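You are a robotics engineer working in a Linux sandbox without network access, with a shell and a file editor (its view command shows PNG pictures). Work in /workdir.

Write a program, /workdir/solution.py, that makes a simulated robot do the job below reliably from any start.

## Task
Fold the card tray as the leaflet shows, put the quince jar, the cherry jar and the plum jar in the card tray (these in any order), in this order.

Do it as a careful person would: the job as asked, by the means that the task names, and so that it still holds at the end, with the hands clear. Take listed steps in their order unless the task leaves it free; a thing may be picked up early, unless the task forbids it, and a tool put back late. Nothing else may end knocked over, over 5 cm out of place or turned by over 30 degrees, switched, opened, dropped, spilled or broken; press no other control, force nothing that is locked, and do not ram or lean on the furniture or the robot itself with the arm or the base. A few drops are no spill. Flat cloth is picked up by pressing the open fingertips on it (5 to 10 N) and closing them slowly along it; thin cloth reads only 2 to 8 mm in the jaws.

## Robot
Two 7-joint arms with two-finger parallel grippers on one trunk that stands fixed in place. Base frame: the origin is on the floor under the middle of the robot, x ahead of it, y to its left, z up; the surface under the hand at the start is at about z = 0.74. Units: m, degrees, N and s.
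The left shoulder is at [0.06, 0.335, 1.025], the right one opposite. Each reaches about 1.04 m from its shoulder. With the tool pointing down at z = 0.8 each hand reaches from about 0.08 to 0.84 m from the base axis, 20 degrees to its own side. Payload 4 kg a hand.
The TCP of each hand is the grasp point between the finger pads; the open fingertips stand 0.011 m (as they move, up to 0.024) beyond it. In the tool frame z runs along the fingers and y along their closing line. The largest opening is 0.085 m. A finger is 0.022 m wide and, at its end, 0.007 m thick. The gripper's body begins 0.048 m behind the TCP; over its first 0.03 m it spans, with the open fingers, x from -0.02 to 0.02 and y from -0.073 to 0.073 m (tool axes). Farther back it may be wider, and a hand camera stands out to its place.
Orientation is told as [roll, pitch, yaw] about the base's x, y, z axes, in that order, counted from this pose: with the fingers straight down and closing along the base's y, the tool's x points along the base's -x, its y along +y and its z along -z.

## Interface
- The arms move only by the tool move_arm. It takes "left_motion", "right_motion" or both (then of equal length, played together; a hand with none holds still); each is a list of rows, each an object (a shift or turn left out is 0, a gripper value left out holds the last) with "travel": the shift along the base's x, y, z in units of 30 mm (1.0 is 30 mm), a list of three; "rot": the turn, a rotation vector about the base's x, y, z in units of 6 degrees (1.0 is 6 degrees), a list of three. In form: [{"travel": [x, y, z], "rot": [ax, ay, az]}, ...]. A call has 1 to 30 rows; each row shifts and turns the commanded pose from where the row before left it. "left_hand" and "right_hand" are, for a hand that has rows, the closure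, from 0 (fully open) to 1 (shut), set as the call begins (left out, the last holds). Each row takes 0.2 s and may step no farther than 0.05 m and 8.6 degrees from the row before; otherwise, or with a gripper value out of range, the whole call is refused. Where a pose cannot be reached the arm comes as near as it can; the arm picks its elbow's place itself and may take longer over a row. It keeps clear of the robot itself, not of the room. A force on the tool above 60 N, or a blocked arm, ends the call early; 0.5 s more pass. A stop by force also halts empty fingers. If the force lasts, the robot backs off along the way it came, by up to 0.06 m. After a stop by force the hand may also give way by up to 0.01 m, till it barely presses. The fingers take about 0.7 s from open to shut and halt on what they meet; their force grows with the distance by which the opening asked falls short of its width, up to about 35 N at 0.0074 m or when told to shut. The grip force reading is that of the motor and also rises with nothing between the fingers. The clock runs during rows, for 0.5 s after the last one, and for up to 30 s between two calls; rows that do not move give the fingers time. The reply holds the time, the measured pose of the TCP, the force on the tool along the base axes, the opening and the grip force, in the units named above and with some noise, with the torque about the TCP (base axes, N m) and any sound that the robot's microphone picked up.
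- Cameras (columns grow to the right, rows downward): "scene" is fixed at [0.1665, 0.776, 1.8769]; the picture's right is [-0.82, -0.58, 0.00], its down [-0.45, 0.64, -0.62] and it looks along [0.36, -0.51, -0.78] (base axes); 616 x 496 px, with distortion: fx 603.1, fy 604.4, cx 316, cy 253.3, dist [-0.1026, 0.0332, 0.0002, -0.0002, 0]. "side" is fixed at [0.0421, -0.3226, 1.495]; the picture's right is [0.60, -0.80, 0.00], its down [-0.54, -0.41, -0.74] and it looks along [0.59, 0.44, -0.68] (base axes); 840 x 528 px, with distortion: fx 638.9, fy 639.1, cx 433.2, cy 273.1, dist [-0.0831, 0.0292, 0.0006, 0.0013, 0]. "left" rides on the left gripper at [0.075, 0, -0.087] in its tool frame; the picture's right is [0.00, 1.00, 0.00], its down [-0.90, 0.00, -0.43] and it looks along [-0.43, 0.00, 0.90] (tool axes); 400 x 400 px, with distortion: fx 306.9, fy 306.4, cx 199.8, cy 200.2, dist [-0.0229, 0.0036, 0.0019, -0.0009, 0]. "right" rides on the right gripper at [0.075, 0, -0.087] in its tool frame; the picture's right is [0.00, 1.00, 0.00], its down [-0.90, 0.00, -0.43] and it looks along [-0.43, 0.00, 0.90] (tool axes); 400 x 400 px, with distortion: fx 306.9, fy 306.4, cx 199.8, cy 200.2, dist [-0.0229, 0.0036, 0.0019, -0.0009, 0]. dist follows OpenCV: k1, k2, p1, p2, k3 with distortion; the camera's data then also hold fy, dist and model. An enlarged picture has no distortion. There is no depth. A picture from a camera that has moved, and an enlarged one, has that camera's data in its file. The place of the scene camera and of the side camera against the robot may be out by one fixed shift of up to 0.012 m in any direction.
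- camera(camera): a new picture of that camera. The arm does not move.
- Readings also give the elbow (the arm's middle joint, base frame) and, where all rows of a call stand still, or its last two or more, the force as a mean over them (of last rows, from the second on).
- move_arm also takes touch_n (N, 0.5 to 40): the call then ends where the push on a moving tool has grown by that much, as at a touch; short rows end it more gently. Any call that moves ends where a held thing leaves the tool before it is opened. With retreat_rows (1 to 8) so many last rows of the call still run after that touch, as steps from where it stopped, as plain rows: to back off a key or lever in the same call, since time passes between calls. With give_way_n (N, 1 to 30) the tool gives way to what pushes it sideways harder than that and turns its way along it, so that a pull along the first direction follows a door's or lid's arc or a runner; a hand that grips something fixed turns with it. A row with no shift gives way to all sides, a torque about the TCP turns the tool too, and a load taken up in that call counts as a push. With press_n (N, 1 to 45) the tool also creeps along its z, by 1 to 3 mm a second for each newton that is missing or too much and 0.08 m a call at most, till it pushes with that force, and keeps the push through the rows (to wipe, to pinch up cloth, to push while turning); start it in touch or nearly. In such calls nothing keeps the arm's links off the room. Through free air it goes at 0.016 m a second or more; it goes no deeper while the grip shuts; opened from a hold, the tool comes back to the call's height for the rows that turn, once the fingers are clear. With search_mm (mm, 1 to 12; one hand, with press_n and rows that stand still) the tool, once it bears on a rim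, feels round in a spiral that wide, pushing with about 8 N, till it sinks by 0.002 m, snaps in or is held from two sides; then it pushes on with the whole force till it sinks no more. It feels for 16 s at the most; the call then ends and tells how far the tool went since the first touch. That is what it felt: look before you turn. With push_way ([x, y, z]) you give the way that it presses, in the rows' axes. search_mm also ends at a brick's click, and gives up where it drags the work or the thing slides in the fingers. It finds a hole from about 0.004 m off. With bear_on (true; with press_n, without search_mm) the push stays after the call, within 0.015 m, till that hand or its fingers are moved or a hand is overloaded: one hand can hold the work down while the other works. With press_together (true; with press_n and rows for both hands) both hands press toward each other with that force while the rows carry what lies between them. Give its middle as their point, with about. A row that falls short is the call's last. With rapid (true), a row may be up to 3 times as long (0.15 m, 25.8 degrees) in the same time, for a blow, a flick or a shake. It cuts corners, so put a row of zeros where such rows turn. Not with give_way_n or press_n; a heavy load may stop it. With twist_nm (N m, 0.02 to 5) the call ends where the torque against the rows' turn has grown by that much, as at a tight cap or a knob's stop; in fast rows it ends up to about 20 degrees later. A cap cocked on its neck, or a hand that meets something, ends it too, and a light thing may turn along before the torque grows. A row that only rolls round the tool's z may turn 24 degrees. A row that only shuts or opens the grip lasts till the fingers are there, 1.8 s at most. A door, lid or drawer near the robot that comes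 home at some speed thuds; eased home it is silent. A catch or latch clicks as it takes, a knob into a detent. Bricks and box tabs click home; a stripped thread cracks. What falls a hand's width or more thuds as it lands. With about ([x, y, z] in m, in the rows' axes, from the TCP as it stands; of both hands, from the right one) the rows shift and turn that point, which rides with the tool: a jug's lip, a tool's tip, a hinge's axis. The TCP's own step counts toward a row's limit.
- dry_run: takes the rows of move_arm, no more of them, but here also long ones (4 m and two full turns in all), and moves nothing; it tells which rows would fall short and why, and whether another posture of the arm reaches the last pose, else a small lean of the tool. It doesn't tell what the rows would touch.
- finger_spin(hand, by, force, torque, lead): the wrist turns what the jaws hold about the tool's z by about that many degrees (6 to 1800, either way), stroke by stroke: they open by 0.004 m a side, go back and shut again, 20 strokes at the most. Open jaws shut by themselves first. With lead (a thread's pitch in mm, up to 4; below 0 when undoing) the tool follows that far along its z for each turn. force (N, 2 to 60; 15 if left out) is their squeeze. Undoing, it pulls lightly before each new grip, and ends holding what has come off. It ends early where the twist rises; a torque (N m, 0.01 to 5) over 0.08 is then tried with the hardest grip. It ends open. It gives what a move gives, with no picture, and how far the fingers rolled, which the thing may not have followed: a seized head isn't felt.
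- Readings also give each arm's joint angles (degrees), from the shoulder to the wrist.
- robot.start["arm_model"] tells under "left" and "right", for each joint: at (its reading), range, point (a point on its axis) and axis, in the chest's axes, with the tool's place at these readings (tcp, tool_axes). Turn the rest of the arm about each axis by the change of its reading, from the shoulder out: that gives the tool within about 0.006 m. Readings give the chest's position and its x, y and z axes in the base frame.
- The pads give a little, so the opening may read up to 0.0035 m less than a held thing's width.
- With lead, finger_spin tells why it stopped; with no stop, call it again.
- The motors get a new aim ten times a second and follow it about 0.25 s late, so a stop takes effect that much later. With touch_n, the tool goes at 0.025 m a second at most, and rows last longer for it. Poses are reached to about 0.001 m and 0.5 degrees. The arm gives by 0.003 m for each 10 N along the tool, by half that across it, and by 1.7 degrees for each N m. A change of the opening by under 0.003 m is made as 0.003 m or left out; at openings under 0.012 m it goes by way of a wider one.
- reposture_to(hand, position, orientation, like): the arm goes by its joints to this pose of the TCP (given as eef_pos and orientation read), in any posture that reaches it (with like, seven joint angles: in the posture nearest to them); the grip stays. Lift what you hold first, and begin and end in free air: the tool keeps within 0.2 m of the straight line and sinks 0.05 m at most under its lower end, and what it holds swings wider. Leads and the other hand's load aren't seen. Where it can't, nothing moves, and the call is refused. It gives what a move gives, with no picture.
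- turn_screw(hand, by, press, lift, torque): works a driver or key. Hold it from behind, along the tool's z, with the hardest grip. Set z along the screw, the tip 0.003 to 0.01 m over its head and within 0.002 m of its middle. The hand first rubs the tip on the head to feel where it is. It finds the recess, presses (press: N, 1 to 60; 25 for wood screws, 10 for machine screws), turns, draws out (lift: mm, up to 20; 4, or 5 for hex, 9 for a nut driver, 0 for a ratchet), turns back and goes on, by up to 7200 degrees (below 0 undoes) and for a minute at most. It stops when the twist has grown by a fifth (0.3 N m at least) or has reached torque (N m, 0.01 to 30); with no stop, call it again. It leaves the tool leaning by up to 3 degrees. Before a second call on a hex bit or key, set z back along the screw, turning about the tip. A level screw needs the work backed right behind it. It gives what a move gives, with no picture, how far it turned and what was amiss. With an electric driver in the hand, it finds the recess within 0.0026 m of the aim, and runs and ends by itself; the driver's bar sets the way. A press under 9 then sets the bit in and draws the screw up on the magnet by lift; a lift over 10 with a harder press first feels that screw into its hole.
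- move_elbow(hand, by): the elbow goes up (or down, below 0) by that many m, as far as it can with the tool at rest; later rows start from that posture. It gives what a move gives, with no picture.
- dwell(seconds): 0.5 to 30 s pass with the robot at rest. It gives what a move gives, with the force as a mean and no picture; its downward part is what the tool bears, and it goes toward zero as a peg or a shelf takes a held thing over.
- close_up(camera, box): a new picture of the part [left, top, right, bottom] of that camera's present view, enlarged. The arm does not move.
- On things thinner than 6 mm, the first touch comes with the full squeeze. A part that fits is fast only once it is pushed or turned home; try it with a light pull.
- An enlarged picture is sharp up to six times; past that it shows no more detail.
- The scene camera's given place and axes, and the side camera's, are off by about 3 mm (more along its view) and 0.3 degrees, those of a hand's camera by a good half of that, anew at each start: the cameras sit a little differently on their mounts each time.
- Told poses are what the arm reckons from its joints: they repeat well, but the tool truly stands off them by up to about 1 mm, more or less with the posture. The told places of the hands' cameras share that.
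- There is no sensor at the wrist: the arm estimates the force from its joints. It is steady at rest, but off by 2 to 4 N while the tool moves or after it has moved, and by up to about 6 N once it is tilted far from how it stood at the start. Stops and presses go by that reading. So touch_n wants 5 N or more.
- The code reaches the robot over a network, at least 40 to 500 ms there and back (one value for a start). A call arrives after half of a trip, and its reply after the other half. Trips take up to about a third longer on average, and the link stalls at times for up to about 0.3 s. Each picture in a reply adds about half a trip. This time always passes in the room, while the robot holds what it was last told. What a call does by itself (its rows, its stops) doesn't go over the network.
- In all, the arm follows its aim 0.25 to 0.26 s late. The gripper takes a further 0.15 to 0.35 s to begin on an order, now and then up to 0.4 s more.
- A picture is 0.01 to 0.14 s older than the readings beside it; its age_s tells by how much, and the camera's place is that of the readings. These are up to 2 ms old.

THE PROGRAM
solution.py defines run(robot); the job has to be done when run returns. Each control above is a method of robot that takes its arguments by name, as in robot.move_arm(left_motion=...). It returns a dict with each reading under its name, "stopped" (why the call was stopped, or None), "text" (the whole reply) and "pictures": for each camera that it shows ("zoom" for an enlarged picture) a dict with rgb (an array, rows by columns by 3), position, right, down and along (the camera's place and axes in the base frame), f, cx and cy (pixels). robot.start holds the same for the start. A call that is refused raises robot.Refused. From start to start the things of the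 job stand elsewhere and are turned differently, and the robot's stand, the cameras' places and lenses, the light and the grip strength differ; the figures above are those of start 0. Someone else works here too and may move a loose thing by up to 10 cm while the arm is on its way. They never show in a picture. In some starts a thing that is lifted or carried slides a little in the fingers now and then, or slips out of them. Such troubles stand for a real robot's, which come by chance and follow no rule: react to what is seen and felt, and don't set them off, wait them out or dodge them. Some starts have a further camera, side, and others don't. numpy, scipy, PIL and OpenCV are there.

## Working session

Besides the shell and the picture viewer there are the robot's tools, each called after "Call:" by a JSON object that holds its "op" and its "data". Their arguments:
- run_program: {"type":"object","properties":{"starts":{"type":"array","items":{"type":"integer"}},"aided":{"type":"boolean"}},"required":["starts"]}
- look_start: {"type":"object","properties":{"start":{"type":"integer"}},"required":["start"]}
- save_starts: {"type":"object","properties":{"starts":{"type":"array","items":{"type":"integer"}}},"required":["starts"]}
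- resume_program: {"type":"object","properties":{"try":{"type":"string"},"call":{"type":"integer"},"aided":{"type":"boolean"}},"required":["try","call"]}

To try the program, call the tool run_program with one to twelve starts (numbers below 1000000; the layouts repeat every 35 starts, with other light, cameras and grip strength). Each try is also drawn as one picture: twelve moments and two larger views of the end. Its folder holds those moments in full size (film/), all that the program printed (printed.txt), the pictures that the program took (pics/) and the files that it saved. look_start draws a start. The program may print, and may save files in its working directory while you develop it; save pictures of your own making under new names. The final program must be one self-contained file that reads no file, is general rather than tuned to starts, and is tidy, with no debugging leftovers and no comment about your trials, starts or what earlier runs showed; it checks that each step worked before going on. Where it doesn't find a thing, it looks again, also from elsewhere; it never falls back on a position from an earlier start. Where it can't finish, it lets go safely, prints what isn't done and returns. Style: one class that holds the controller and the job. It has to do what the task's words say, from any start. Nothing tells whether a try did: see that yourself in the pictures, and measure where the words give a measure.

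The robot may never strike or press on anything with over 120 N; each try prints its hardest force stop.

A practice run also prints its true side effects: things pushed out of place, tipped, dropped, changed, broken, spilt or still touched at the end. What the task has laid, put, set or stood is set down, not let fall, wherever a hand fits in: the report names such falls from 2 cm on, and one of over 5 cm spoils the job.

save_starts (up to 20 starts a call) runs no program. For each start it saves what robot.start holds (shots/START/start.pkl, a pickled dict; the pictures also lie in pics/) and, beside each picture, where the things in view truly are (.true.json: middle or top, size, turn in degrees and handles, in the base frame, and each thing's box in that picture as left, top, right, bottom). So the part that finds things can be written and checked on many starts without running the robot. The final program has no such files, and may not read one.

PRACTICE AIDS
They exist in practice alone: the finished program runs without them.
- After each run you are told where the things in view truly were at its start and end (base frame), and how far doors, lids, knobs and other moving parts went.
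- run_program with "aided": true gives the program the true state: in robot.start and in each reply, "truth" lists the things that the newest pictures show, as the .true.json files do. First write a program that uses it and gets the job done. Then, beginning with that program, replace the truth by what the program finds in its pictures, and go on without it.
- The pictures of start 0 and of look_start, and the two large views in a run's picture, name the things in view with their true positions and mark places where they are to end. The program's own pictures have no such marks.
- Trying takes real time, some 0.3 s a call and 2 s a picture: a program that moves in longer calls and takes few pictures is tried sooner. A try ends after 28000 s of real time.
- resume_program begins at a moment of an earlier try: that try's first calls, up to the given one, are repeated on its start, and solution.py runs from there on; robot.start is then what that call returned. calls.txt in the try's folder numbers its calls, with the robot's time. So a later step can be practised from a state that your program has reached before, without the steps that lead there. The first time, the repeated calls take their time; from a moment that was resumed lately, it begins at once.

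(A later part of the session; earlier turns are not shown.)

```bash
cd /workdir; cat src/30_vision.py
```

```text
    # ------------------------------------------------------------------ pictures

    def snap(self, hand):
        """A picture of the hand's camera, undistorted, with its colours as log ratios to the table's."""
        picture = self.robot.camera(camera=hand)["pictures"][hand]
        lens = np.array([[picture["f"], 0, picture["cx"]], [0, picture.get("fy", picture["f"]), picture["cy"]], [0, 0, 1]])
        rgb = np.asarray(picture["rgb"], np.float32)
        maps = cv2.initUndistortRectifyMap(lens, np.array(picture.get("dist", np.zeros(5))), None, lens,
                                           rgb.shape[1::-1], cv2.CV_32FC1)
        rgb = cv2.remap(rgb, *maps, cv2.INTER_LINEAR, borderMode=cv2.BORDER_REPLICATE)
        red, green, blue = np.moveaxis(np.log(cv2.GaussianBlur(rgb, (0, 0), 0.7) + 2), -1, 0)
        colour = np.dstack([green - red, blue - green, green])
        wood = (colour[..., 1] < -0.28) & (abs(colour[..., 0] + 0.1) < 0.2) & (green > 3.8)
        if wood.mean() > 0.03:
            self.table_colour[hand] = np.median(colour[wood], axis=0)
        colour -= self.table_colour.get(hand, [-0.12, -0.43, 5.0])
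        greyness = ndimage.uniform_filter(colour[..., 1] - 0.3 * np.maximum(colour[..., 0], 0), 3)
        known = (greyness < 0.2) & (colour[..., 0] > -0.3)
        view = {"hand": hand, "lens": lens, "colour": colour,
                "position": np.array(picture["position"]) * 1000 - TABLE_TOP,
                "axes": np.array([picture["right"], picture["down"], picture["along"]]),
                "card": np.clip((colour[..., 0] - 0.12) / 0.3, 0, 1).astype(np.float32),
                "known": ndimage.minimum_filter(known, 3).astype(np.float32)}
        rim = (JAR_RADIUS + 4) * np.transpose(cos_sin(np.arange(0, 360, 30)))
        for place in self.jars.values():
            outline = self.project(view, np.array([[*point, height] for point in place + rim for height in (0, JAR_HEIGHT)]))
            cv2.fillConvexPoly(view["known"], cv2.convexHull(np.clip(outline, -9999, 9999).astype(np.int32)), 0)
        return view

    @staticmethod
    def camera(view, state):
        """The camera's place and axes, corrected for how it sits on its mount."""
        mount = np.array([state["mount", view["hand"], index] for index in range(6)])
        axes = Rotation.from_rotvec(mount[3:], degrees=True).as_matrix() @ view["axes"]
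        return view["position"] + mount[:3] @ view["axes"], axes

    def project(self, view, points):
        position, axes = self.camera(view, self.state)
        rays = (points - position) @ axes.T @ view["lens"].T
        return rays[..., :2] / np.maximum(rays[..., 2:], 1)

    def top_view(self, view, image, height=0.0, grid=MAP):
        """An image of this view, redrawn on a level grid of places at that height."""
        pixels = self.project(view, np.dstack([grid, np.full(grid.shape[:2], height)]))
        return cv2.remap(image.astype(np.float32), pixels.astype(np.float32), None, cv2.INTER_LINEAR)

    @staticmethod
    def unhidden(view):
        """Where the hand's own shut fingers leave the picture free."""
        down, right = np.indices(view["card"].shape) / len(view["card"])
        return (down < 0.55) | ((down < 0.73) & (abs(right - 0.5) > 0.16))

    # ------------------------------------------------------------------ the model of the blank

    @staticmethod
    def blank_panels():
        """Each panel's flat outline, its cut edges, and its hinges from the outermost inward."""
        panels = []

        def add(outline, cuts, hinges, mirror):
            rim = np.array(outline, float)
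            strips = []
            for index in cuts:
                start, end = rim[index], rim[(index + 1) % len(rim)]
                marks = np.linspace(start, end, int(np.linalg.norm(end - start) / 15) + 2)
                for a, b in zip(marks, marks[1:]):
                    strips.append([[*a, -1], [*b, -1], [*b, 1], [*a, 1]])
            slab = np.array([[*corner, face] for corner in rim for face in (-1, 1)])
            thickness = [1, 1, CARD / 2]
            panels.append({"slab": slab * thickness, "strips": np.reshape(strips, (-1, 4, 3)) * thickness,
                           "low": rim.min(0), "high": rim.max(0), "hinges": hinges, "mirror": (*mirror, 1, 1)})

        def band(half, start, end, taper=0.0):
            return [(half, start), (half - taper, end), (taper - half, end), (-half, start)]

        add(band(WALL_CREASE, -OUTER_CREASE, OUTER_CREASE), [], [], (1, 1))
        for across in (NEAR, FAR):
            wall, edge = (0, WALL_CREASE, ("wall", across)), WALL_CREASE + WALL_HEIGHT
            add([(edge, -EAR_CREASE), (edge, EAR_CREASE), (WALL_CREASE, EAR_CREASE), (WALL_CREASE, -EAR_CREASE)],
                [0], [wall], (across, 1))
            for hand, side in SIDE.items():
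                add(EAR_OUTLINE, range(4), [(1, EAR_CREASE, ("ear", hand, across)), wall], (across, side))
        for hand, side in SIDE.items():
            chain = [(1, INNER_CREASE, ("inner", hand)), (1, TOP_CREASE, ("top", hand)), (1, OUTER_CREASE, ("outer", hand))]
            add(band(67.5, OUTER_CREASE, TOP_CREASE), [0, 2], chain[2:], (1, side))
            add(band(63.7, TOP_CREASE, INNER_CREASE), [0, 2], chain[1:], (1, side))
            add(band(63.7, INNER_CREASE, FLAP_END, 2.7), [0, 1, 2], chain, (1, side))
        return panels

    def place_panels(self, state):
        """For each panel the matrix that takes its flat coordinates to the table's."""
        floor = np.eye(4)
        floor[:3, :3], floor[:3, 3] = turn("z", state["yaw"]), (state["x"], state["y"], CARD / 2)
        matrices = []
        for panel in self.panels:
            matrix = np.eye(4)
            for axis, crease, name in panel["hinges"]:
                c, s = cos_sin(state[name])
                hinge = np.eye(4)
                hinge[axis, [axis, 2, 3]], hinge[2, [axis, 2, 3]] = (c, -s, crease * (1 - c)), (s, c, -crease * s)
                matrix = hinge @ matrix
            matrices.append(floor * panel["mirror"] @ matrix)
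        return matrices

    def visible_strips(self, view, state):
        """For each panel, which pieces of its brown cut edges this view sees."""
        matrices = self.place_panels(state)
        inverses = np.linalg.inv(matrices)
        eyes = inverses @ np.r_[self.camera(view, state)[0], 1]
        low, high = (np.array([panel[key] for panel in self.panels])[:, None] for key in ("low", "high"))
        shown = []
        for index, panel in enumerate(self.panels):
            middles, run = panel["strips"].mean(1), panel["strips"][:, 1] - panel["strips"][:, 0]
            facing = np.cross(eyes[index, :3] - middles, run)[:, 2] > 0
            points = np.c_[middles, np.ones(len(middles))] @ np.swapaxes(inverses @ matrices[index], 1, 2)
            sight = eyes[:, None] - points
            share = -points[..., 2:3] / (sight[..., 2:3] + 1e-9)
            hits = points[..., :2] + share * sight[..., :2]
            hidden = ((hits > low) & (hits < high) & (share > 0.003) & (share < 1)).all(-1)
            shown.append(facing & ~np.delete(hidden, index, 0).any(0))
        return shown

    def draw(self, view, state, shown, shrink):
        """How much of each pixel of the shrunk picture the card's green faces would cover."""
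        position, axes = self.camera(view, state)
        size = np.array(view["card"].shape) // shrink
        canvas = np.zeros(size * 3, np.uint8)
        strips = []
        for panel, matrix, seen in zip(self.panels, self.place_panels(state), shown):
            points = np.vstack([panel["slab"], panel["strips"][seen].reshape(-1, 3)])
            rays = (points @ matrix[:3, :3].T + matrix[:3, 3] - position) @ axes.T @ view["lens"].T
            pixels = (rays[:, :2] / np.maximum(rays[:, 2:], 20) + 0.5) * 3 / shrink - 0.5
            pixels = np.round(pixels * 16).astype(np.int32)
            cv2.fillConvexPoly(canvas, cv2.convexHull(pixels[:len(panel["slab"])]), 255, shift=4)
            strips.extend(pixels[len(panel["slab"]):].reshape(-1, 4, 2))
        for strip in strips:
            cv2.fillConvexPoly(canvas, strip, 0, shift=4)
        return cv2.resize(canvas, size[::-1], interpolation=cv2.INTER_AREA).astype(np.float32) / 255

    def mismatch(self, views, state, shrink, shown=None):
        """The blurred differences between model and pictures, as one vector."""
        parts = []
        for index, view in enumerate(views):
            if shrink not in view:
                view[shrink] = [cv2.resize(image, None, fx=1 / shrink, fy=1 / shrink, interpolation=cv2.INTER_AREA)
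                                for image in (view["known"], view["known"] * view["card"])]
            known, card = view[shrink]
            drawn = self.draw(view, state, shown[index] if shown else self.visible_strips(view, state), shrink)
            parts.append(cv2.GaussianBlur(drawn * known - card, (0, 0), 1.3)[::2, ::2].ravel() * 2.5)
        return np.concatenate(parts)

    def scan(self, views, name, values, shrink=2):
        """Set one number of the state to the best of these values; without evidence it stays."""
        values = np.r_[self.state[name], values]
        costs = np.array([np.sum(self.mismatch(views, {**self.state, name: value}, shrink) ** 2) for value in values])
        self.state[name] = values[np.argmin(costs + 0.2 * abs(values - values[0]))]

    def refine(self, views, spreads, shrinks=(4, 2, 1)):
        """Fit the named numbers of the state to the pictures, each held by its expected spread."""
        names = list(spreads)
        units = np.array([0.25 if name == "yaw" or (name[0] == "mount" and name[2] > 2) else 1.2 for name in names])
        weights = 1 / np.array([spreads[name] for name in names], float) ** 2
        expected = np.array([self.state[name] for name in names])
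        values = expected.copy()

        def state_at(numbers):
            return {**self.state, **dict(zip(names, numbers))}

        for shrink in shrinks:
            steps = units * shrink
            for _ in range(8):
                shown = [self.visible_strips(view, state_at(values)) for view in views]
                error = self.mismatch(views, state_at(values), shrink, shown)
                slopes = np.array([self.mismatch(views, state_at(values + change), shrink, shown) - error
                                   for change in np.diag(steps)]) / steps[:, None]
                change = -np.linalg.solve(slopes @ slopes.T + np.diag(weights), slopes @ error + weights * (values - expected))
                trials = [values + change * share for share in (0, 0.5, 1, 2, 4)]
                costs = [np.sum(self.mismatch(views, state_at(trial), shrink, shown) ** 2)
                         + weights @ (trial - expected) ** 2 for trial in trials]
                values, last = trials[np.argmin(costs)], values
                if np.max(abs(values - last) / steps) < 0.25:
                    break
        self.state = state_at(values)

    def misfit(self, views):
        """The area in which model and pictures clearly disagree, as a share of the model's."""
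        covered = wrong = 0.0
        for view in views:
            drawn = self.draw(view, self.state, self.visible_strips(view, self.state), 1)
            differ = (abs(drawn - view["card"]) * view["known"] > 0.6) & (ndimage.maximum_filter(drawn, 61) > 0)
            covered += (drawn * view["known"]).sum()
            wrong += ndimage.binary_opening(differ, np.ones((3, 3))).sum()
        return wrong / covered if covered > 3000 else 1.0

    def locate_blank(self, views):
        """Search the whole table for the blank, in the shape that it is known to have."""
        evidence = sum(self.top_view(view, (2 * view["card"] - 1) * view["known"]) for view in views)
        evidence = np.clip(evidence, -1, 1)[::3, ::3]
        best = -np.inf
        for yaw in range(-60, 61, 3):
            outline = np.zeros((101, 101), np.float32)
            for panel, matrix in zip(self.panels, self.place_panels({**self.state, "x": 0, "y": 0, "yaw": yaw})):
                corners = (panel["slab"] @ matrix[:3, :3].T + matrix[:3, 3])[:, 1::-1] / (3 * MAP_CELL) + 50
                cv2.fillConvexPoly(outline, cv2.convexHull(np.round(corners).astype(np.int32)), 1)
            score = cv2.filter2D(evidence, -1, outline, borderType=cv2.BORDER_CONSTANT)
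            if score.max() > best:
                best = score.max()
                x, y = MAP[::3, ::3][np.unravel_index(score.argmax(), score.shape)]
                found = {"x": x, "y": y, "yaw": float(yaw)}
        self.state.update(found)

    def fit_tray(self, views, changed=None):
        """Update the tray's place and creases; changed maps the creases just worked to their ranges.

        If that leaves a misfit, the other bent creases are searched too, and then the whole table.
        """
        before, changed, place = dict(self.state), changed or {}, {"x": 20, "y": 20, "yaw": 5}
        bent = {name: (max(angle - 28, 0), angle + 28) for name, angle in before.items()
                if name[0] in CREASES and abs(angle) > 5}
        fits = []
        for ranges, lost in ((changed, False), ({**bent, **changed}, False), (changed, True), ({**bent, **changed}, True)):
            self.state = dict(before)
            if lost:
                self.locate_blank(views)
            for sweep in range(2):
                if sweep or lost:
                    self.refine(views, place, (4,))
                for name, (low, high) in ranges.items():
                    self.scan(views, name, np.arange(low, high + 1, 4.0))
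            self.refine(views, {**place, **dict.fromkeys(bent, 4), **dict.fromkeys(ranges, 12)})
            fits.append((self.misfit(views), self.state))
            if fits[-1][0] < 0.004:
                break
        misfit, state = min(fits, key=lambda fit: fit[0])
        self.state = state if misfit < 0.02 else before
        return misfit < 0.02

    # ------------------------------------------------------------------ jars and table

    def spot_jar(self, name, views):
        """Where the round lid of this jar shows best, at the height of a standing jar."""
        reach = int(LID_RADIUS * 1.4 / MAP_CELL)
        radius = np.hypot(*np.mgrid[-reach:reach + 1, -reach:reach + 1]) * MAP_CELL
        disc = np.clip((LID_RADIUS - radius) / MAP_CELL + 0.5, 0, 1)
        ring = np.clip((LID_RADIUS * 1.35 - radius) / MAP_CELL, 0, 1) - disc
        kernel = (disc / disc.sum() - 0.6 * ring / ring.sum()).astype(np.float32)
        sightings = []
        for view in views:
            tinted = self.tinted(name, view)
            if tinted.sum() < 200:
                continue
            brightness = view["colour"][..., 2]
            lid = tinted * np.clip((brightness - np.percentile(brightness[tinted], 75)) / 0.15 + 2, 0, 1)
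            score = cv2.GaussianBlur(cv2.filter2D(self.top_view(view, lid, JAR_HEIGHT), -1, kernel), (0, 0), 1)
            if score.max() > 0.7:
                peak = np.maximum(score - (score.max() - 0.06), 0)
                sightings.append((score.max(), np.tensordot(peak, MAP, 2) / peak.sum()))
        return max(sightings, key=lambda sighting: sighting[0])[1] if sightings else None

    def lid_at(self, hand, place):
        """Whether a new picture shows a lid at this place; it may lie in the hand's shadow."""
        view = self.snap(hand)
        offsets = np.moveaxis(np.mgrid[-22:23:2, -22:23:2], 0, -1)
        tinted = (view["colour"][..., 0] < -0.12) | (view["colour"][..., 1] > 0.6)
        cover = self.top_view(view, tinted, JAR_HEIGHT, place + offsets)
        return cover[np.linalg.norm(offsets, axis=-1) < 22].mean() > 0.78

    @staticmethod
    def tinted(name, view):
        """The pixels that have this jar's colour."""
        green, blue = view["colour"][..., 0], view["colour"][..., 1]
        tests = {"quince": (green < -0.2) & (blue < 0.1), "cherry": (green < -0.45) & (blue >= 0.1) & (blue < 0.7),
                 "plum": (green < 0.02) & (blue > 0.65)}
        return ndimage.binary_opening(tests[name], np.ones((5, 5)))

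    def note_jars(self, views):
        """Note the places of the jars that these views show; returns their names."""
        found = {name: place for name in JARS if (place := self.spot_jar(name, views)) is not None}
        self.jars.update(found)
        return set(found)

    def map_table(self, views):
        """Find the table's front edge, its bare top, and how far each place is from tall things."""
        bare, seen = np.zeros((2, *MAP.shape[:2]), bool)
        edges = []
        for view in views:
            wood = (abs(view["colour"][..., 0]) < 0.14) & (view["colour"][..., 1] < 0.15)
            wood = ndimage.binary_opening(self.top_view(view, ndimage.median_filter(wood, 3)) > 0.5, np.ones((5, 5)))
            free = self.top_view(view, self.unhidden(view)) > 0.99
            bare, seen = bare | wood, seen | free
            fronts = np.argmax(wood, axis=0)
            fronts = MAP[fronts[wood.any(0) & free[np.maximum(fronts - 4, 0), np.arange(len(fronts))]], 0, 0]
            fronts = fronts[fronts < view["position"][0] - 30]
            if len(fronts) > 50:
                edges.append(np.percentile(fronts, 25) - MAP_CELL)
        if len(edges) < 2:
            return False
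        self.table_edge = np.median(edges)
        loose = self.on_blank(MAP, self.frame(), 15)
        for place in self.jars.values():
            loose |= np.linalg.norm(MAP - place, axis=-1) < 2 * JAR_RADIUS
        self.bare = bare | loose
        tall = seen & ~self.bare & (MAP[..., 0] > self.table_edge + 10)
        tall = ndimage.binary_opening(tall, np.ones((15, 15)))
        self.clearance = ndimage.distance_transform_edt(~tall) * MAP_CELL
        return True

    def room_at(self, places):
        """The distance from these places to the nearest tall thing or side of the table."""
        cells = np.clip(np.round((places[..., :2] - MAP[0, 0]) / MAP_CELL), 0, np.array(MAP.shape[:2]) - 1).astype(int)
        return self.clearance[cells[..., 0], cells[..., 1]]

    def frame(self):
        return np.array([self.state["x"], self.state["y"], self.state["yaw"]])

    @staticmethod
    def in_frame(places, frame):
        """Places as distances (across, along) from the middle of a tray that lies so."""
        return (places - frame[:2]) @ turn("z", frame[2])[:2, :2]

    def on_blank(self, places, frame, margin):
        across, along = np.moveaxis(abs(self.in_frame(places, frame)) - margin, -1, 0)
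        return ((across < WALL_CREASE + WALL_HEIGHT) & (along < TOP_CREASE)) | ((across < 68) & (along < FLAP_END))

    def upright(self, hand, x, y, height, yaw=0.0):
        """The shut hand pointing down at a place of the base frame, turned to its roomy side."""
        return self.tip_at((x, y, height), turn("z", SIDE[hand] * yaw) @ TOOL_DOWN)

    def survey(self):
        """Look the table over from above until its edge, the blank and all jars are found."""
        rounds = [[(390, 170, 0), (590, 170, 90), (590, 410, 90)],
                  [(620, 300, 20), (600, 110, 0), (440, 450, 60)],
                  [(450, 280, 30), (470, 170, 90), (640, 520, 70)]]
        views = []
        unsure = {name: (0, 104) for name in self.state if name[0] in CREASES and self.calibrated}
        self.take_posture()
        for stations in rounds:
            for x, y, yaw in stations:
                self.move({hand: [self.upright(hand, x, side * y, 320, yaw)] for hand, side in SIDE.items()},
                          widths=dict.fromkeys(SIDE, 0))
                views += [self.snap(hand) for hand in SIDE]
            found = self.note_jars(views)
            if self.fit_tray(views, unsure) and len(found) == len(JARS) and self.map_table(views):
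                self.lost = False
                return
        raise RuntimeError("the table's edge, the blank or a jar is not to be found")

    def calibrate(self):
        """Learn how the cameras sit on their mounts from views of the flat blank at two turns."""
        views = []
        for across, along, height, yaw in ((-90, 150, 270, 0), (0, 170, 200, 90), (-60, 150, 170, 20)):
            self.move({hand: [self.tool(hand, across, along, height, yaw=yaw)] for hand in SIDE},
                      widths=dict.fromkeys(SIDE, 0))
            views += [self.snap(hand) for hand in SIDE]
        if not self.fit_tray(views):
            raise RuntimeError("the blank is not where it was seen")
        spreads = {("mount", hand, index): 2.0 if index < 3 else 0.2 for hand in SIDE for index in range(6)}
        self.refine(views, {"x": 20, "y": 20, "yaw": 5, **spreads}, (2, 1))
        self.calibrated = True

    def look(self, hand, changed=None):
        """Fit the tray to views of this hand's end of it, with further views if they don't match."""
        views = []
        self.rise(hand)
        for stations in (((0, 140, 220, 90), (-70, 180, 270, 0)), ((-30, 250, 310, 45), (-130, 140, 310, 0))):
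            for across, along, height, yaw in stations:
                self.go(hand, self.tool(hand, across, along, height, yaw=yaw), width=0)
                views.append(self.snap(hand))
            if self.fit_tray(views, changed):
                if self.holds and np.any(abs(self.frame() - self.held_at) > [12, 12, 6]):
                    raise RuntimeError("the tray has moved from under the hand that holds it")
                self.settle(hand)
                return self.note_jars(views)
        raise RuntimeError("the tray is not where it was, or not in the shape it should have")
```

```bash
cd /workdir; cat src/50_jars.py src/60_job.py
```

```text
    # ------------------------------------------------------------------ jars

    def spare_reach(self, hand, tcp, rotation):
        """How much farther the arm could stretch in this pose."""
        shoulder = (np.array(self.robot.start["arm_model"][hand]["point"][1]) + self.reply["chest position"]) * 1000
        wrist = tcp - rotation[:, 2] * (WRIST_TO_TIP - self.finger_length(0))
        return WRIST_REACH - np.linalg.norm(wrist + TABLE_TOP - shoulder, axis=-1)

    def grasp_margin(self, hand, name, place, rotation):
        """The least room, to things around and to the end of the arm's reach, for taking a jar so."""
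        tcp = np.r_[place, GRIP_HEIGHT]
        outline = tcp + HAND_OUTLINE @ rotation.T
        margins = [self.room_at(outline).min() - 10, self.spare_reach(hand, tcp, rotation),
                   self.spare_reach(hand, tcp - 100 * rotation[:, 2], rotation)]
        low = outline[outline[:, 2] < JAR_HEIGHT + 10, :2]
        for other, there in self.jars.items():
            if other != name:
                margins.append(np.linalg.norm(low - there, axis=1).min() - JAR_RADIUS - 8)
        return min(margins)

    def choose_grasp(self, hand, name, place):
        """The tool's turn for taking a jar: upright if that fits, else leaning toward the robot."""
        choices = []
        for lean in (0, 12, 24, 34):
            for yaw in (60, 90, 30, 10):
                rotation = turn("z", SIDE[hand] * yaw) @ turn("y", -lean) @ TOOL_DOWN
                choices.append((min(self.grasp_margin(hand, name, place, rotation), 10) - 0.05 * lean, rotation))
        return max(choices, key=lambda choice: choice[0])[1]

    def hand_for(self, place):
        return "left" if place[1] > self.state["y"] / 2 else "right"

    def in_the_way(self, places, margin=0.0):
        """Whether jars at these places would hinder the sliding or the folding of the blank."""
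        start, goal = self.frame(), self.frame() if self.blank_placed() else self.work_frame()
        across, along = np.moveaxis(abs(self.in_frame(places, goal)) - margin, -1, 0)
        hinders = ((across < 68) & (along < 405)) | ((across < 200) & (along < 275))
        for frame in np.linspace(start, goal, 12):
            hinders |= self.on_blank(places, frame, JAR_RADIUS + 8 + margin)
            for hand in SIDE:
                hinders |= np.linalg.norm(places - self.notch(hand, frame), axis=-1) < 95 + margin
        return hinders

    def parking_place(self, hand, name):
        """The nearest free and handy place on the table that this jar can go to in a straight line."""
        start, places = self.jars[name], MAP[::4, ::4].reshape(-1, 2)
        tcps = np.c_[places, np.full(len(places), GRIP_HEIGHT + 100)]
        good = (ndimage.binary_erosion(self.bare, np.ones((45, 45)))[::4, ::4].ravel() & ~self.in_the_way(places, 25)
                & (self.room_at(places) > 85) & (self.spare_reach(hand, tcps, TOOL_DOWN) > 15)
                & (SIDE[hand] * (places[:, 1] - self.state["y"]) > 0))
        places = places[good]
        if not len(places):
            raise RuntimeError(f"there is no free place for the {name} jar")
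        ways = start + (places - start) * np.linspace(0, 1, 25)[:, None, None]
        costs = np.linalg.norm(places - start, axis=1)
        costs += 20 * np.maximum(min(self.room_at(start), 75) - self.room_at(ways).min(0), 0)
        blocked = np.zeros(len(places), bool)
        for other, there in self.jars.items():
            if other != name:
                gaps = np.linalg.norm(ways - there, axis=-1)
                costs += 1000 * (gaps[-1] < 105)
                blocked |= gaps.min(0) < min(gaps[0, 0] - 3, 92)
        best = np.argmin(costs + 150 * blocked)
        return places[best], blocked[best]

    def near_jar(self, hand, name):
        """Lower the open hand round a jar by stages, looking at each; False if the jar has moved."""
        rotation = self.choose_grasp(hand, name, self.jars[name])

        def above(distance):
            return np.r_[self.jars[name], GRIP_HEIGHT] - distance * rotation[:, 2], rotation

        self.rise(hand, height=130)
        self.go(hand, above(120), above(90), width=FULL_OPEN, pause=1)
        self.settle(hand)
        expected = self.jars[name]
        if name not in self.note_jars([self.snap(hand)]):
            raise RuntimeError(f"the {name} jar is not where it was")
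        if np.linalg.norm(self.jars[name] - expected) > 15:
            return False
        self.go(hand, above(75), above(50))
        if not self.lid_at(hand, self.jars[name]):
            return False
        if self.go(hand, above(0), step=10, touch=12):
            raise RuntimeError(f"the fingers met something on their way to the {name} jar")
        return self.lid_at(hand, self.jars[name])

    def take_jar(self, hand, name):
        for _ in range(5):
            if self.hand_for(self.jars[name]) != hand:
                raise RuntimeError(f"the {name} jar has been moved over to the other hand's side")
            if self.near_jar(hand, name):
                break
        else:
            raise RuntimeError(f"the {name} jar does not stay in one place")
        self.go(hand, width=0, pause=5)
        if abs(self.opening(hand) - 2 * JAR_RADIUS) > 6:
            raise RuntimeError(f"the fingers have not closed on the {name} jar")
        self.carrying, self.taken_from = hand, self.aim[hand]

    def carry(self, hand, *waypoints, **options):
        touched = self.go(hand, *waypoints, **{"step": 20, **options})
        if self.opening(hand) < 2 * JAR_RADIUS - 10:
            raise RuntimeError("the jar has slipped out of the fingers")
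        return touched

    def set_down(self, hand, level):
        """Lower the jar till it stands on this level; a touch above it has to be felt twice."""
        position, rotation = self.aim[hand]
        felt = np.inf
        for _ in range(4):
            self.carry(hand, (np.r_[position[:2], GRIP_HEIGHT + level - 8], rotation), step=4, touch=10)
            felt, last = self.pose(hand)[0][2] - GRIP_HEIGHT - level, felt
            if felt < 3 or abs(felt - last) < 3:
                break
        if felt > 30:
            raise RuntimeError("the jar met something on its way down")

    def let_go(self, hand, width=FULL_OPEN):
        self.carrying = None
        self.go(hand, width=width, pause=4)
        position, rotation = self.aim[hand]
        self.go(hand, (position - 60 * rotation[:, 2], rotation), step=12)
        self.rise(hand)

    def put_back(self, hand):
        """Return the jar in hand to where it was taken from."""
        (position, rotation), (tcp, grasp) = self.aim[hand], self.taken_from
        height = GRIP_HEIGHT + JAR_HEIGHT + 25
        self.carry(hand, (np.r_[position[:2], height], rotation), (np.r_[tcp[:2], height], grasp))
        self.set_down(hand, 0)
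        self.let_go(hand)

    def park_jar(self, name):
        """Stand a jar aside, where it is out of the way and easy to take again."""
        hand = self.hand_for(self.jars[name])
        if hand in self.holds or OTHER[hand] not in self.holds:
            self.stand_by(OTHER[hand])
        self.take_jar(hand, name)
        place, blocked = self.parking_place(hand, name)
        tcp, rotation = self.aim[hand]
        lift = JAR_HEIGHT + 20 if blocked else 22
        self.carry(hand, (tcp + [0, 0, lift], rotation), (np.r_[place, GRIP_HEIGHT + lift], rotation))
        self.set_down(hand, 0)
        self.let_go(hand)
        self.jars[name] = place
        seen = self.spot_jar(name, [self.snap(hand)])
        if seen is None:
            raise RuntimeError(f"the {name} jar does not stand where it was put")
        self.jars[name] = seen

    def in_tray(self, name):
        across, along = abs(self.in_frame(self.jars[name], self.frame()))
        return across < WALL_CREASE - JAR_RADIUS + 5 and along < 115 - JAR_RADIUS + 5

    def free_berth(self, name):
        """How far along the tray this jar goes: the jars keep the order in which they stand."""
        alongs = {other: self.in_frame(place, self.frame())[1] for other, place in self.jars.items()}
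        berths = [-JAR_PITCH, 0.0, JAR_PITCH]
        for other in filter(self.in_tray, self.jars):
            berths.remove(min(berths, key=lambda berth: abs(berth - alongs[other])))
        waiting = sorted((other for other in self.jars if not self.in_tray(other)), key=alongs.get)
        return berths[waiting.index(name)]

    def load_jar(self, name):
        """Lift a jar over the wall and set it down on the tray's floor."""
        hand = self.hand_for(self.jars[name])
        if self.choose_grasp(hand, name, self.jars[name])[2, 2] > -0.99:
            return self.park_jar(name)
        self.stand_by(OTHER[hand])
        berth = self.free_berth(name)

        def over_berth(height):
            return self.tool(hand, 0, SIDE[hand] * berth, GRIP_HEIGHT + height - self.finger_length(0), yaw=90)

        self.take_jar(hand, name)
        tcp, rotation = self.aim[hand]
        lift = JAR_HEIGHT + 22
        self.carry(hand, (tcp + [0, 0, lift], rotation), over_berth(lift))
        self.set_down(hand, CARD)
        self.let_go(hand, 72)
        self.jars[name] = over_berth(0)[0][:2]
        if name not in self.note_jars([self.snap(hand)]) | self.look(hand):
            raise RuntimeError(f"the {name} jar does not stand where it was put")

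    # ------------------------------------------------------------------ the job

    def blank_placed(self):
        if max(self.state["wall", NEAR], self.state["wall", FAR]) > 8:
            return True
        return np.all(abs(self.frame() - self.work_frame()) < [7, 15, 5])

    def place_blank(self):
        if not self.calibrated:
            self.calibrate()
        if not self.blank_placed():
            self.slide_blank()
            self.stand_by("right")
            self.look("left")

    def raise_walls(self, hand):
        self.hold_floor(OTHER[hand])
        self.look(hand)
        for wall in (FAR, NEAR):
            if self.state["wall", wall] < 62:
                self.raise_wall(hand, wall)
        self.look(hand, {("wall", wall): (0, 100) for wall in (NEAR, FAR)})

    def fold_ears(self, hand):
        self.take_over(hand)
        for wall in (NEAR, FAR):
            if self.state["ear", hand, wall] < 60:
                self.fold_ear(hand, wall)
        self.look(hand, {("ear", hand, wall): (0, 100) for wall in (NEAR, FAR)})

    def take_over(self, hand):
        """Have the other hand hold the floor, and look where that leaves the tray."""
        if OTHER[hand] not in self.holds:
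            self.hold_floor(OTHER[hand])
            self.look(hand)

    def lift_end(self, hand):
        self.take_over(hand)
        if self.state["inner", hand] < 14:
            self.curl_flap(hand)
        if self.state["inner", hand] >= 14:
            self.raise_flap(hand)

    def lock_end(self, hand):
        """Roll one end over its ears and drive its tabs into the floor."""
        helper = OTHER[hand]
        first = helper not in self.locked
        if first:
            self.stand_by(hand)
            self.look(helper)
            self.draw_walls_in(helper)
            self.look(hand, {("wall", wall): (60, 100) for wall in (NEAR, FAR)})
        else:
            if helper not in self.holds:
                self.stand_by(hand)
                self.press_end(helper)
            self.look(hand)
        if self.state["top", hand] + self.state["inner", hand] < 60:
            self.break_top_crease(hand)
        if not self.roll_end(hand):
            raise RuntimeError(f"the {hand} end did not close between the fingers")
        self.look(hand, {("outer", hand): (40, 90)})
        if self.state["outer", hand] < 84:
            raise RuntimeError(f"the {hand} end has sprung open")
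        self.press_end(hand)
        if first:
            self.leave_ears(helper)

    def next_step(self):
        """The first thing that is not done yet, as (what it is, method, arguments); None at the end."""
        state = self.state
        if self.lost:
            return "look the table over", self.survey, ()
        if len(self.locked) < 2:
            for name in sorted(self.jars, key=lambda name: -abs(self.jars[name][1] - state["y"])):
                if self.in_the_way(self.jars[name]):
                    return f"move the {name} jar aside", self.park_jar, (name,)
            if not (self.calibrated and self.blank_placed()):
                return "slide the blank into place", self.place_blank, ()
            for wall, word in ((FAR, "far"), (NEAR, "near")):
                if state["wall", wall] < 9:
                    return f"crease the {word} wall", self.break_wall_crease, ("left", wall)
            if min(state["wall", NEAR], state["wall", FAR]) < 62:
                return "raise the long walls", self.raise_walls, ("left",)
            for hand in ("left", "right"):
                if min(state["ear", hand, NEAR], state["ear", hand, FAR]) < 60:
                    return f"fold the {hand} ears in", self.fold_ears, (hand,)
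            for hand in ("right", "left"):
                if state["outer", hand] < 30:
                    return f"raise the {hand} end wall", self.lift_end, (hand,)
            for hand in ("left", "right"):
                if hand not in self.locked:
                    return f"roll and lock the {hand} end", self.lock_end, (hand,)
        waiting = [name for name in self.jars if not self.in_tray(name)]
        if waiting:
            name = min(waiting, key=lambda name: abs(self.free_berth(name)))
            return f"put the {name} jar in the tray", self.load_jar, (name,)
        return None

    def withdraw(self):
        """Get both hands off whatever they touch, the working one first; a jar in hand is set down."""
        hand = self.carrying
        if hand and self.opening(hand) > 2 * JAR_RADIUS - 10:
            self.attempt("set the jar down", self.put_back, hand)
        self.carrying = None
        for hand in sorted(SIDE, key=lambda hand: hand in self.holds):
            if hand not in self.holds:
                self.settle(hand)
            if 2 < self.opening(hand) < FULL_OPEN - 5 and hand not in self.holds:
                self.attempt("open the fingers", self.go, hand, width=min(self.opening(hand) + 20, FULL_OPEN), pause=4)
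            self.attempt("lift a hand", self.rise, hand)
            self.attempt("draw a hand back", self.stand_by, hand)

    def attempt(self, words, method, *arguments, **options):
        try:
            method(*arguments, **options)
        except (RuntimeError, self.robot.Refused) as trouble:
            print(f"Could not {words}: {trouble}")
            return False
        return True

    def run(self):
        tries = {}
        while (step := self.next_step()) is not None:
            words, method, arguments = step
            tries[words] = tries.get(words, 0) + 1
            if tries[words] > (12 if method == self.survey else 4):
                print("Not done, nor anything after it:", words)
                break
            if not self.attempt(words, method, *arguments):
                self.withdraw()
                self.lost = True
            if method == self.lock_end and self.clicks >= 2:
                self.locked.add(*arguments)
                self.clicks = 0
        self.withdraw()


def run(robot):
    TrayJob(robot).run()
```

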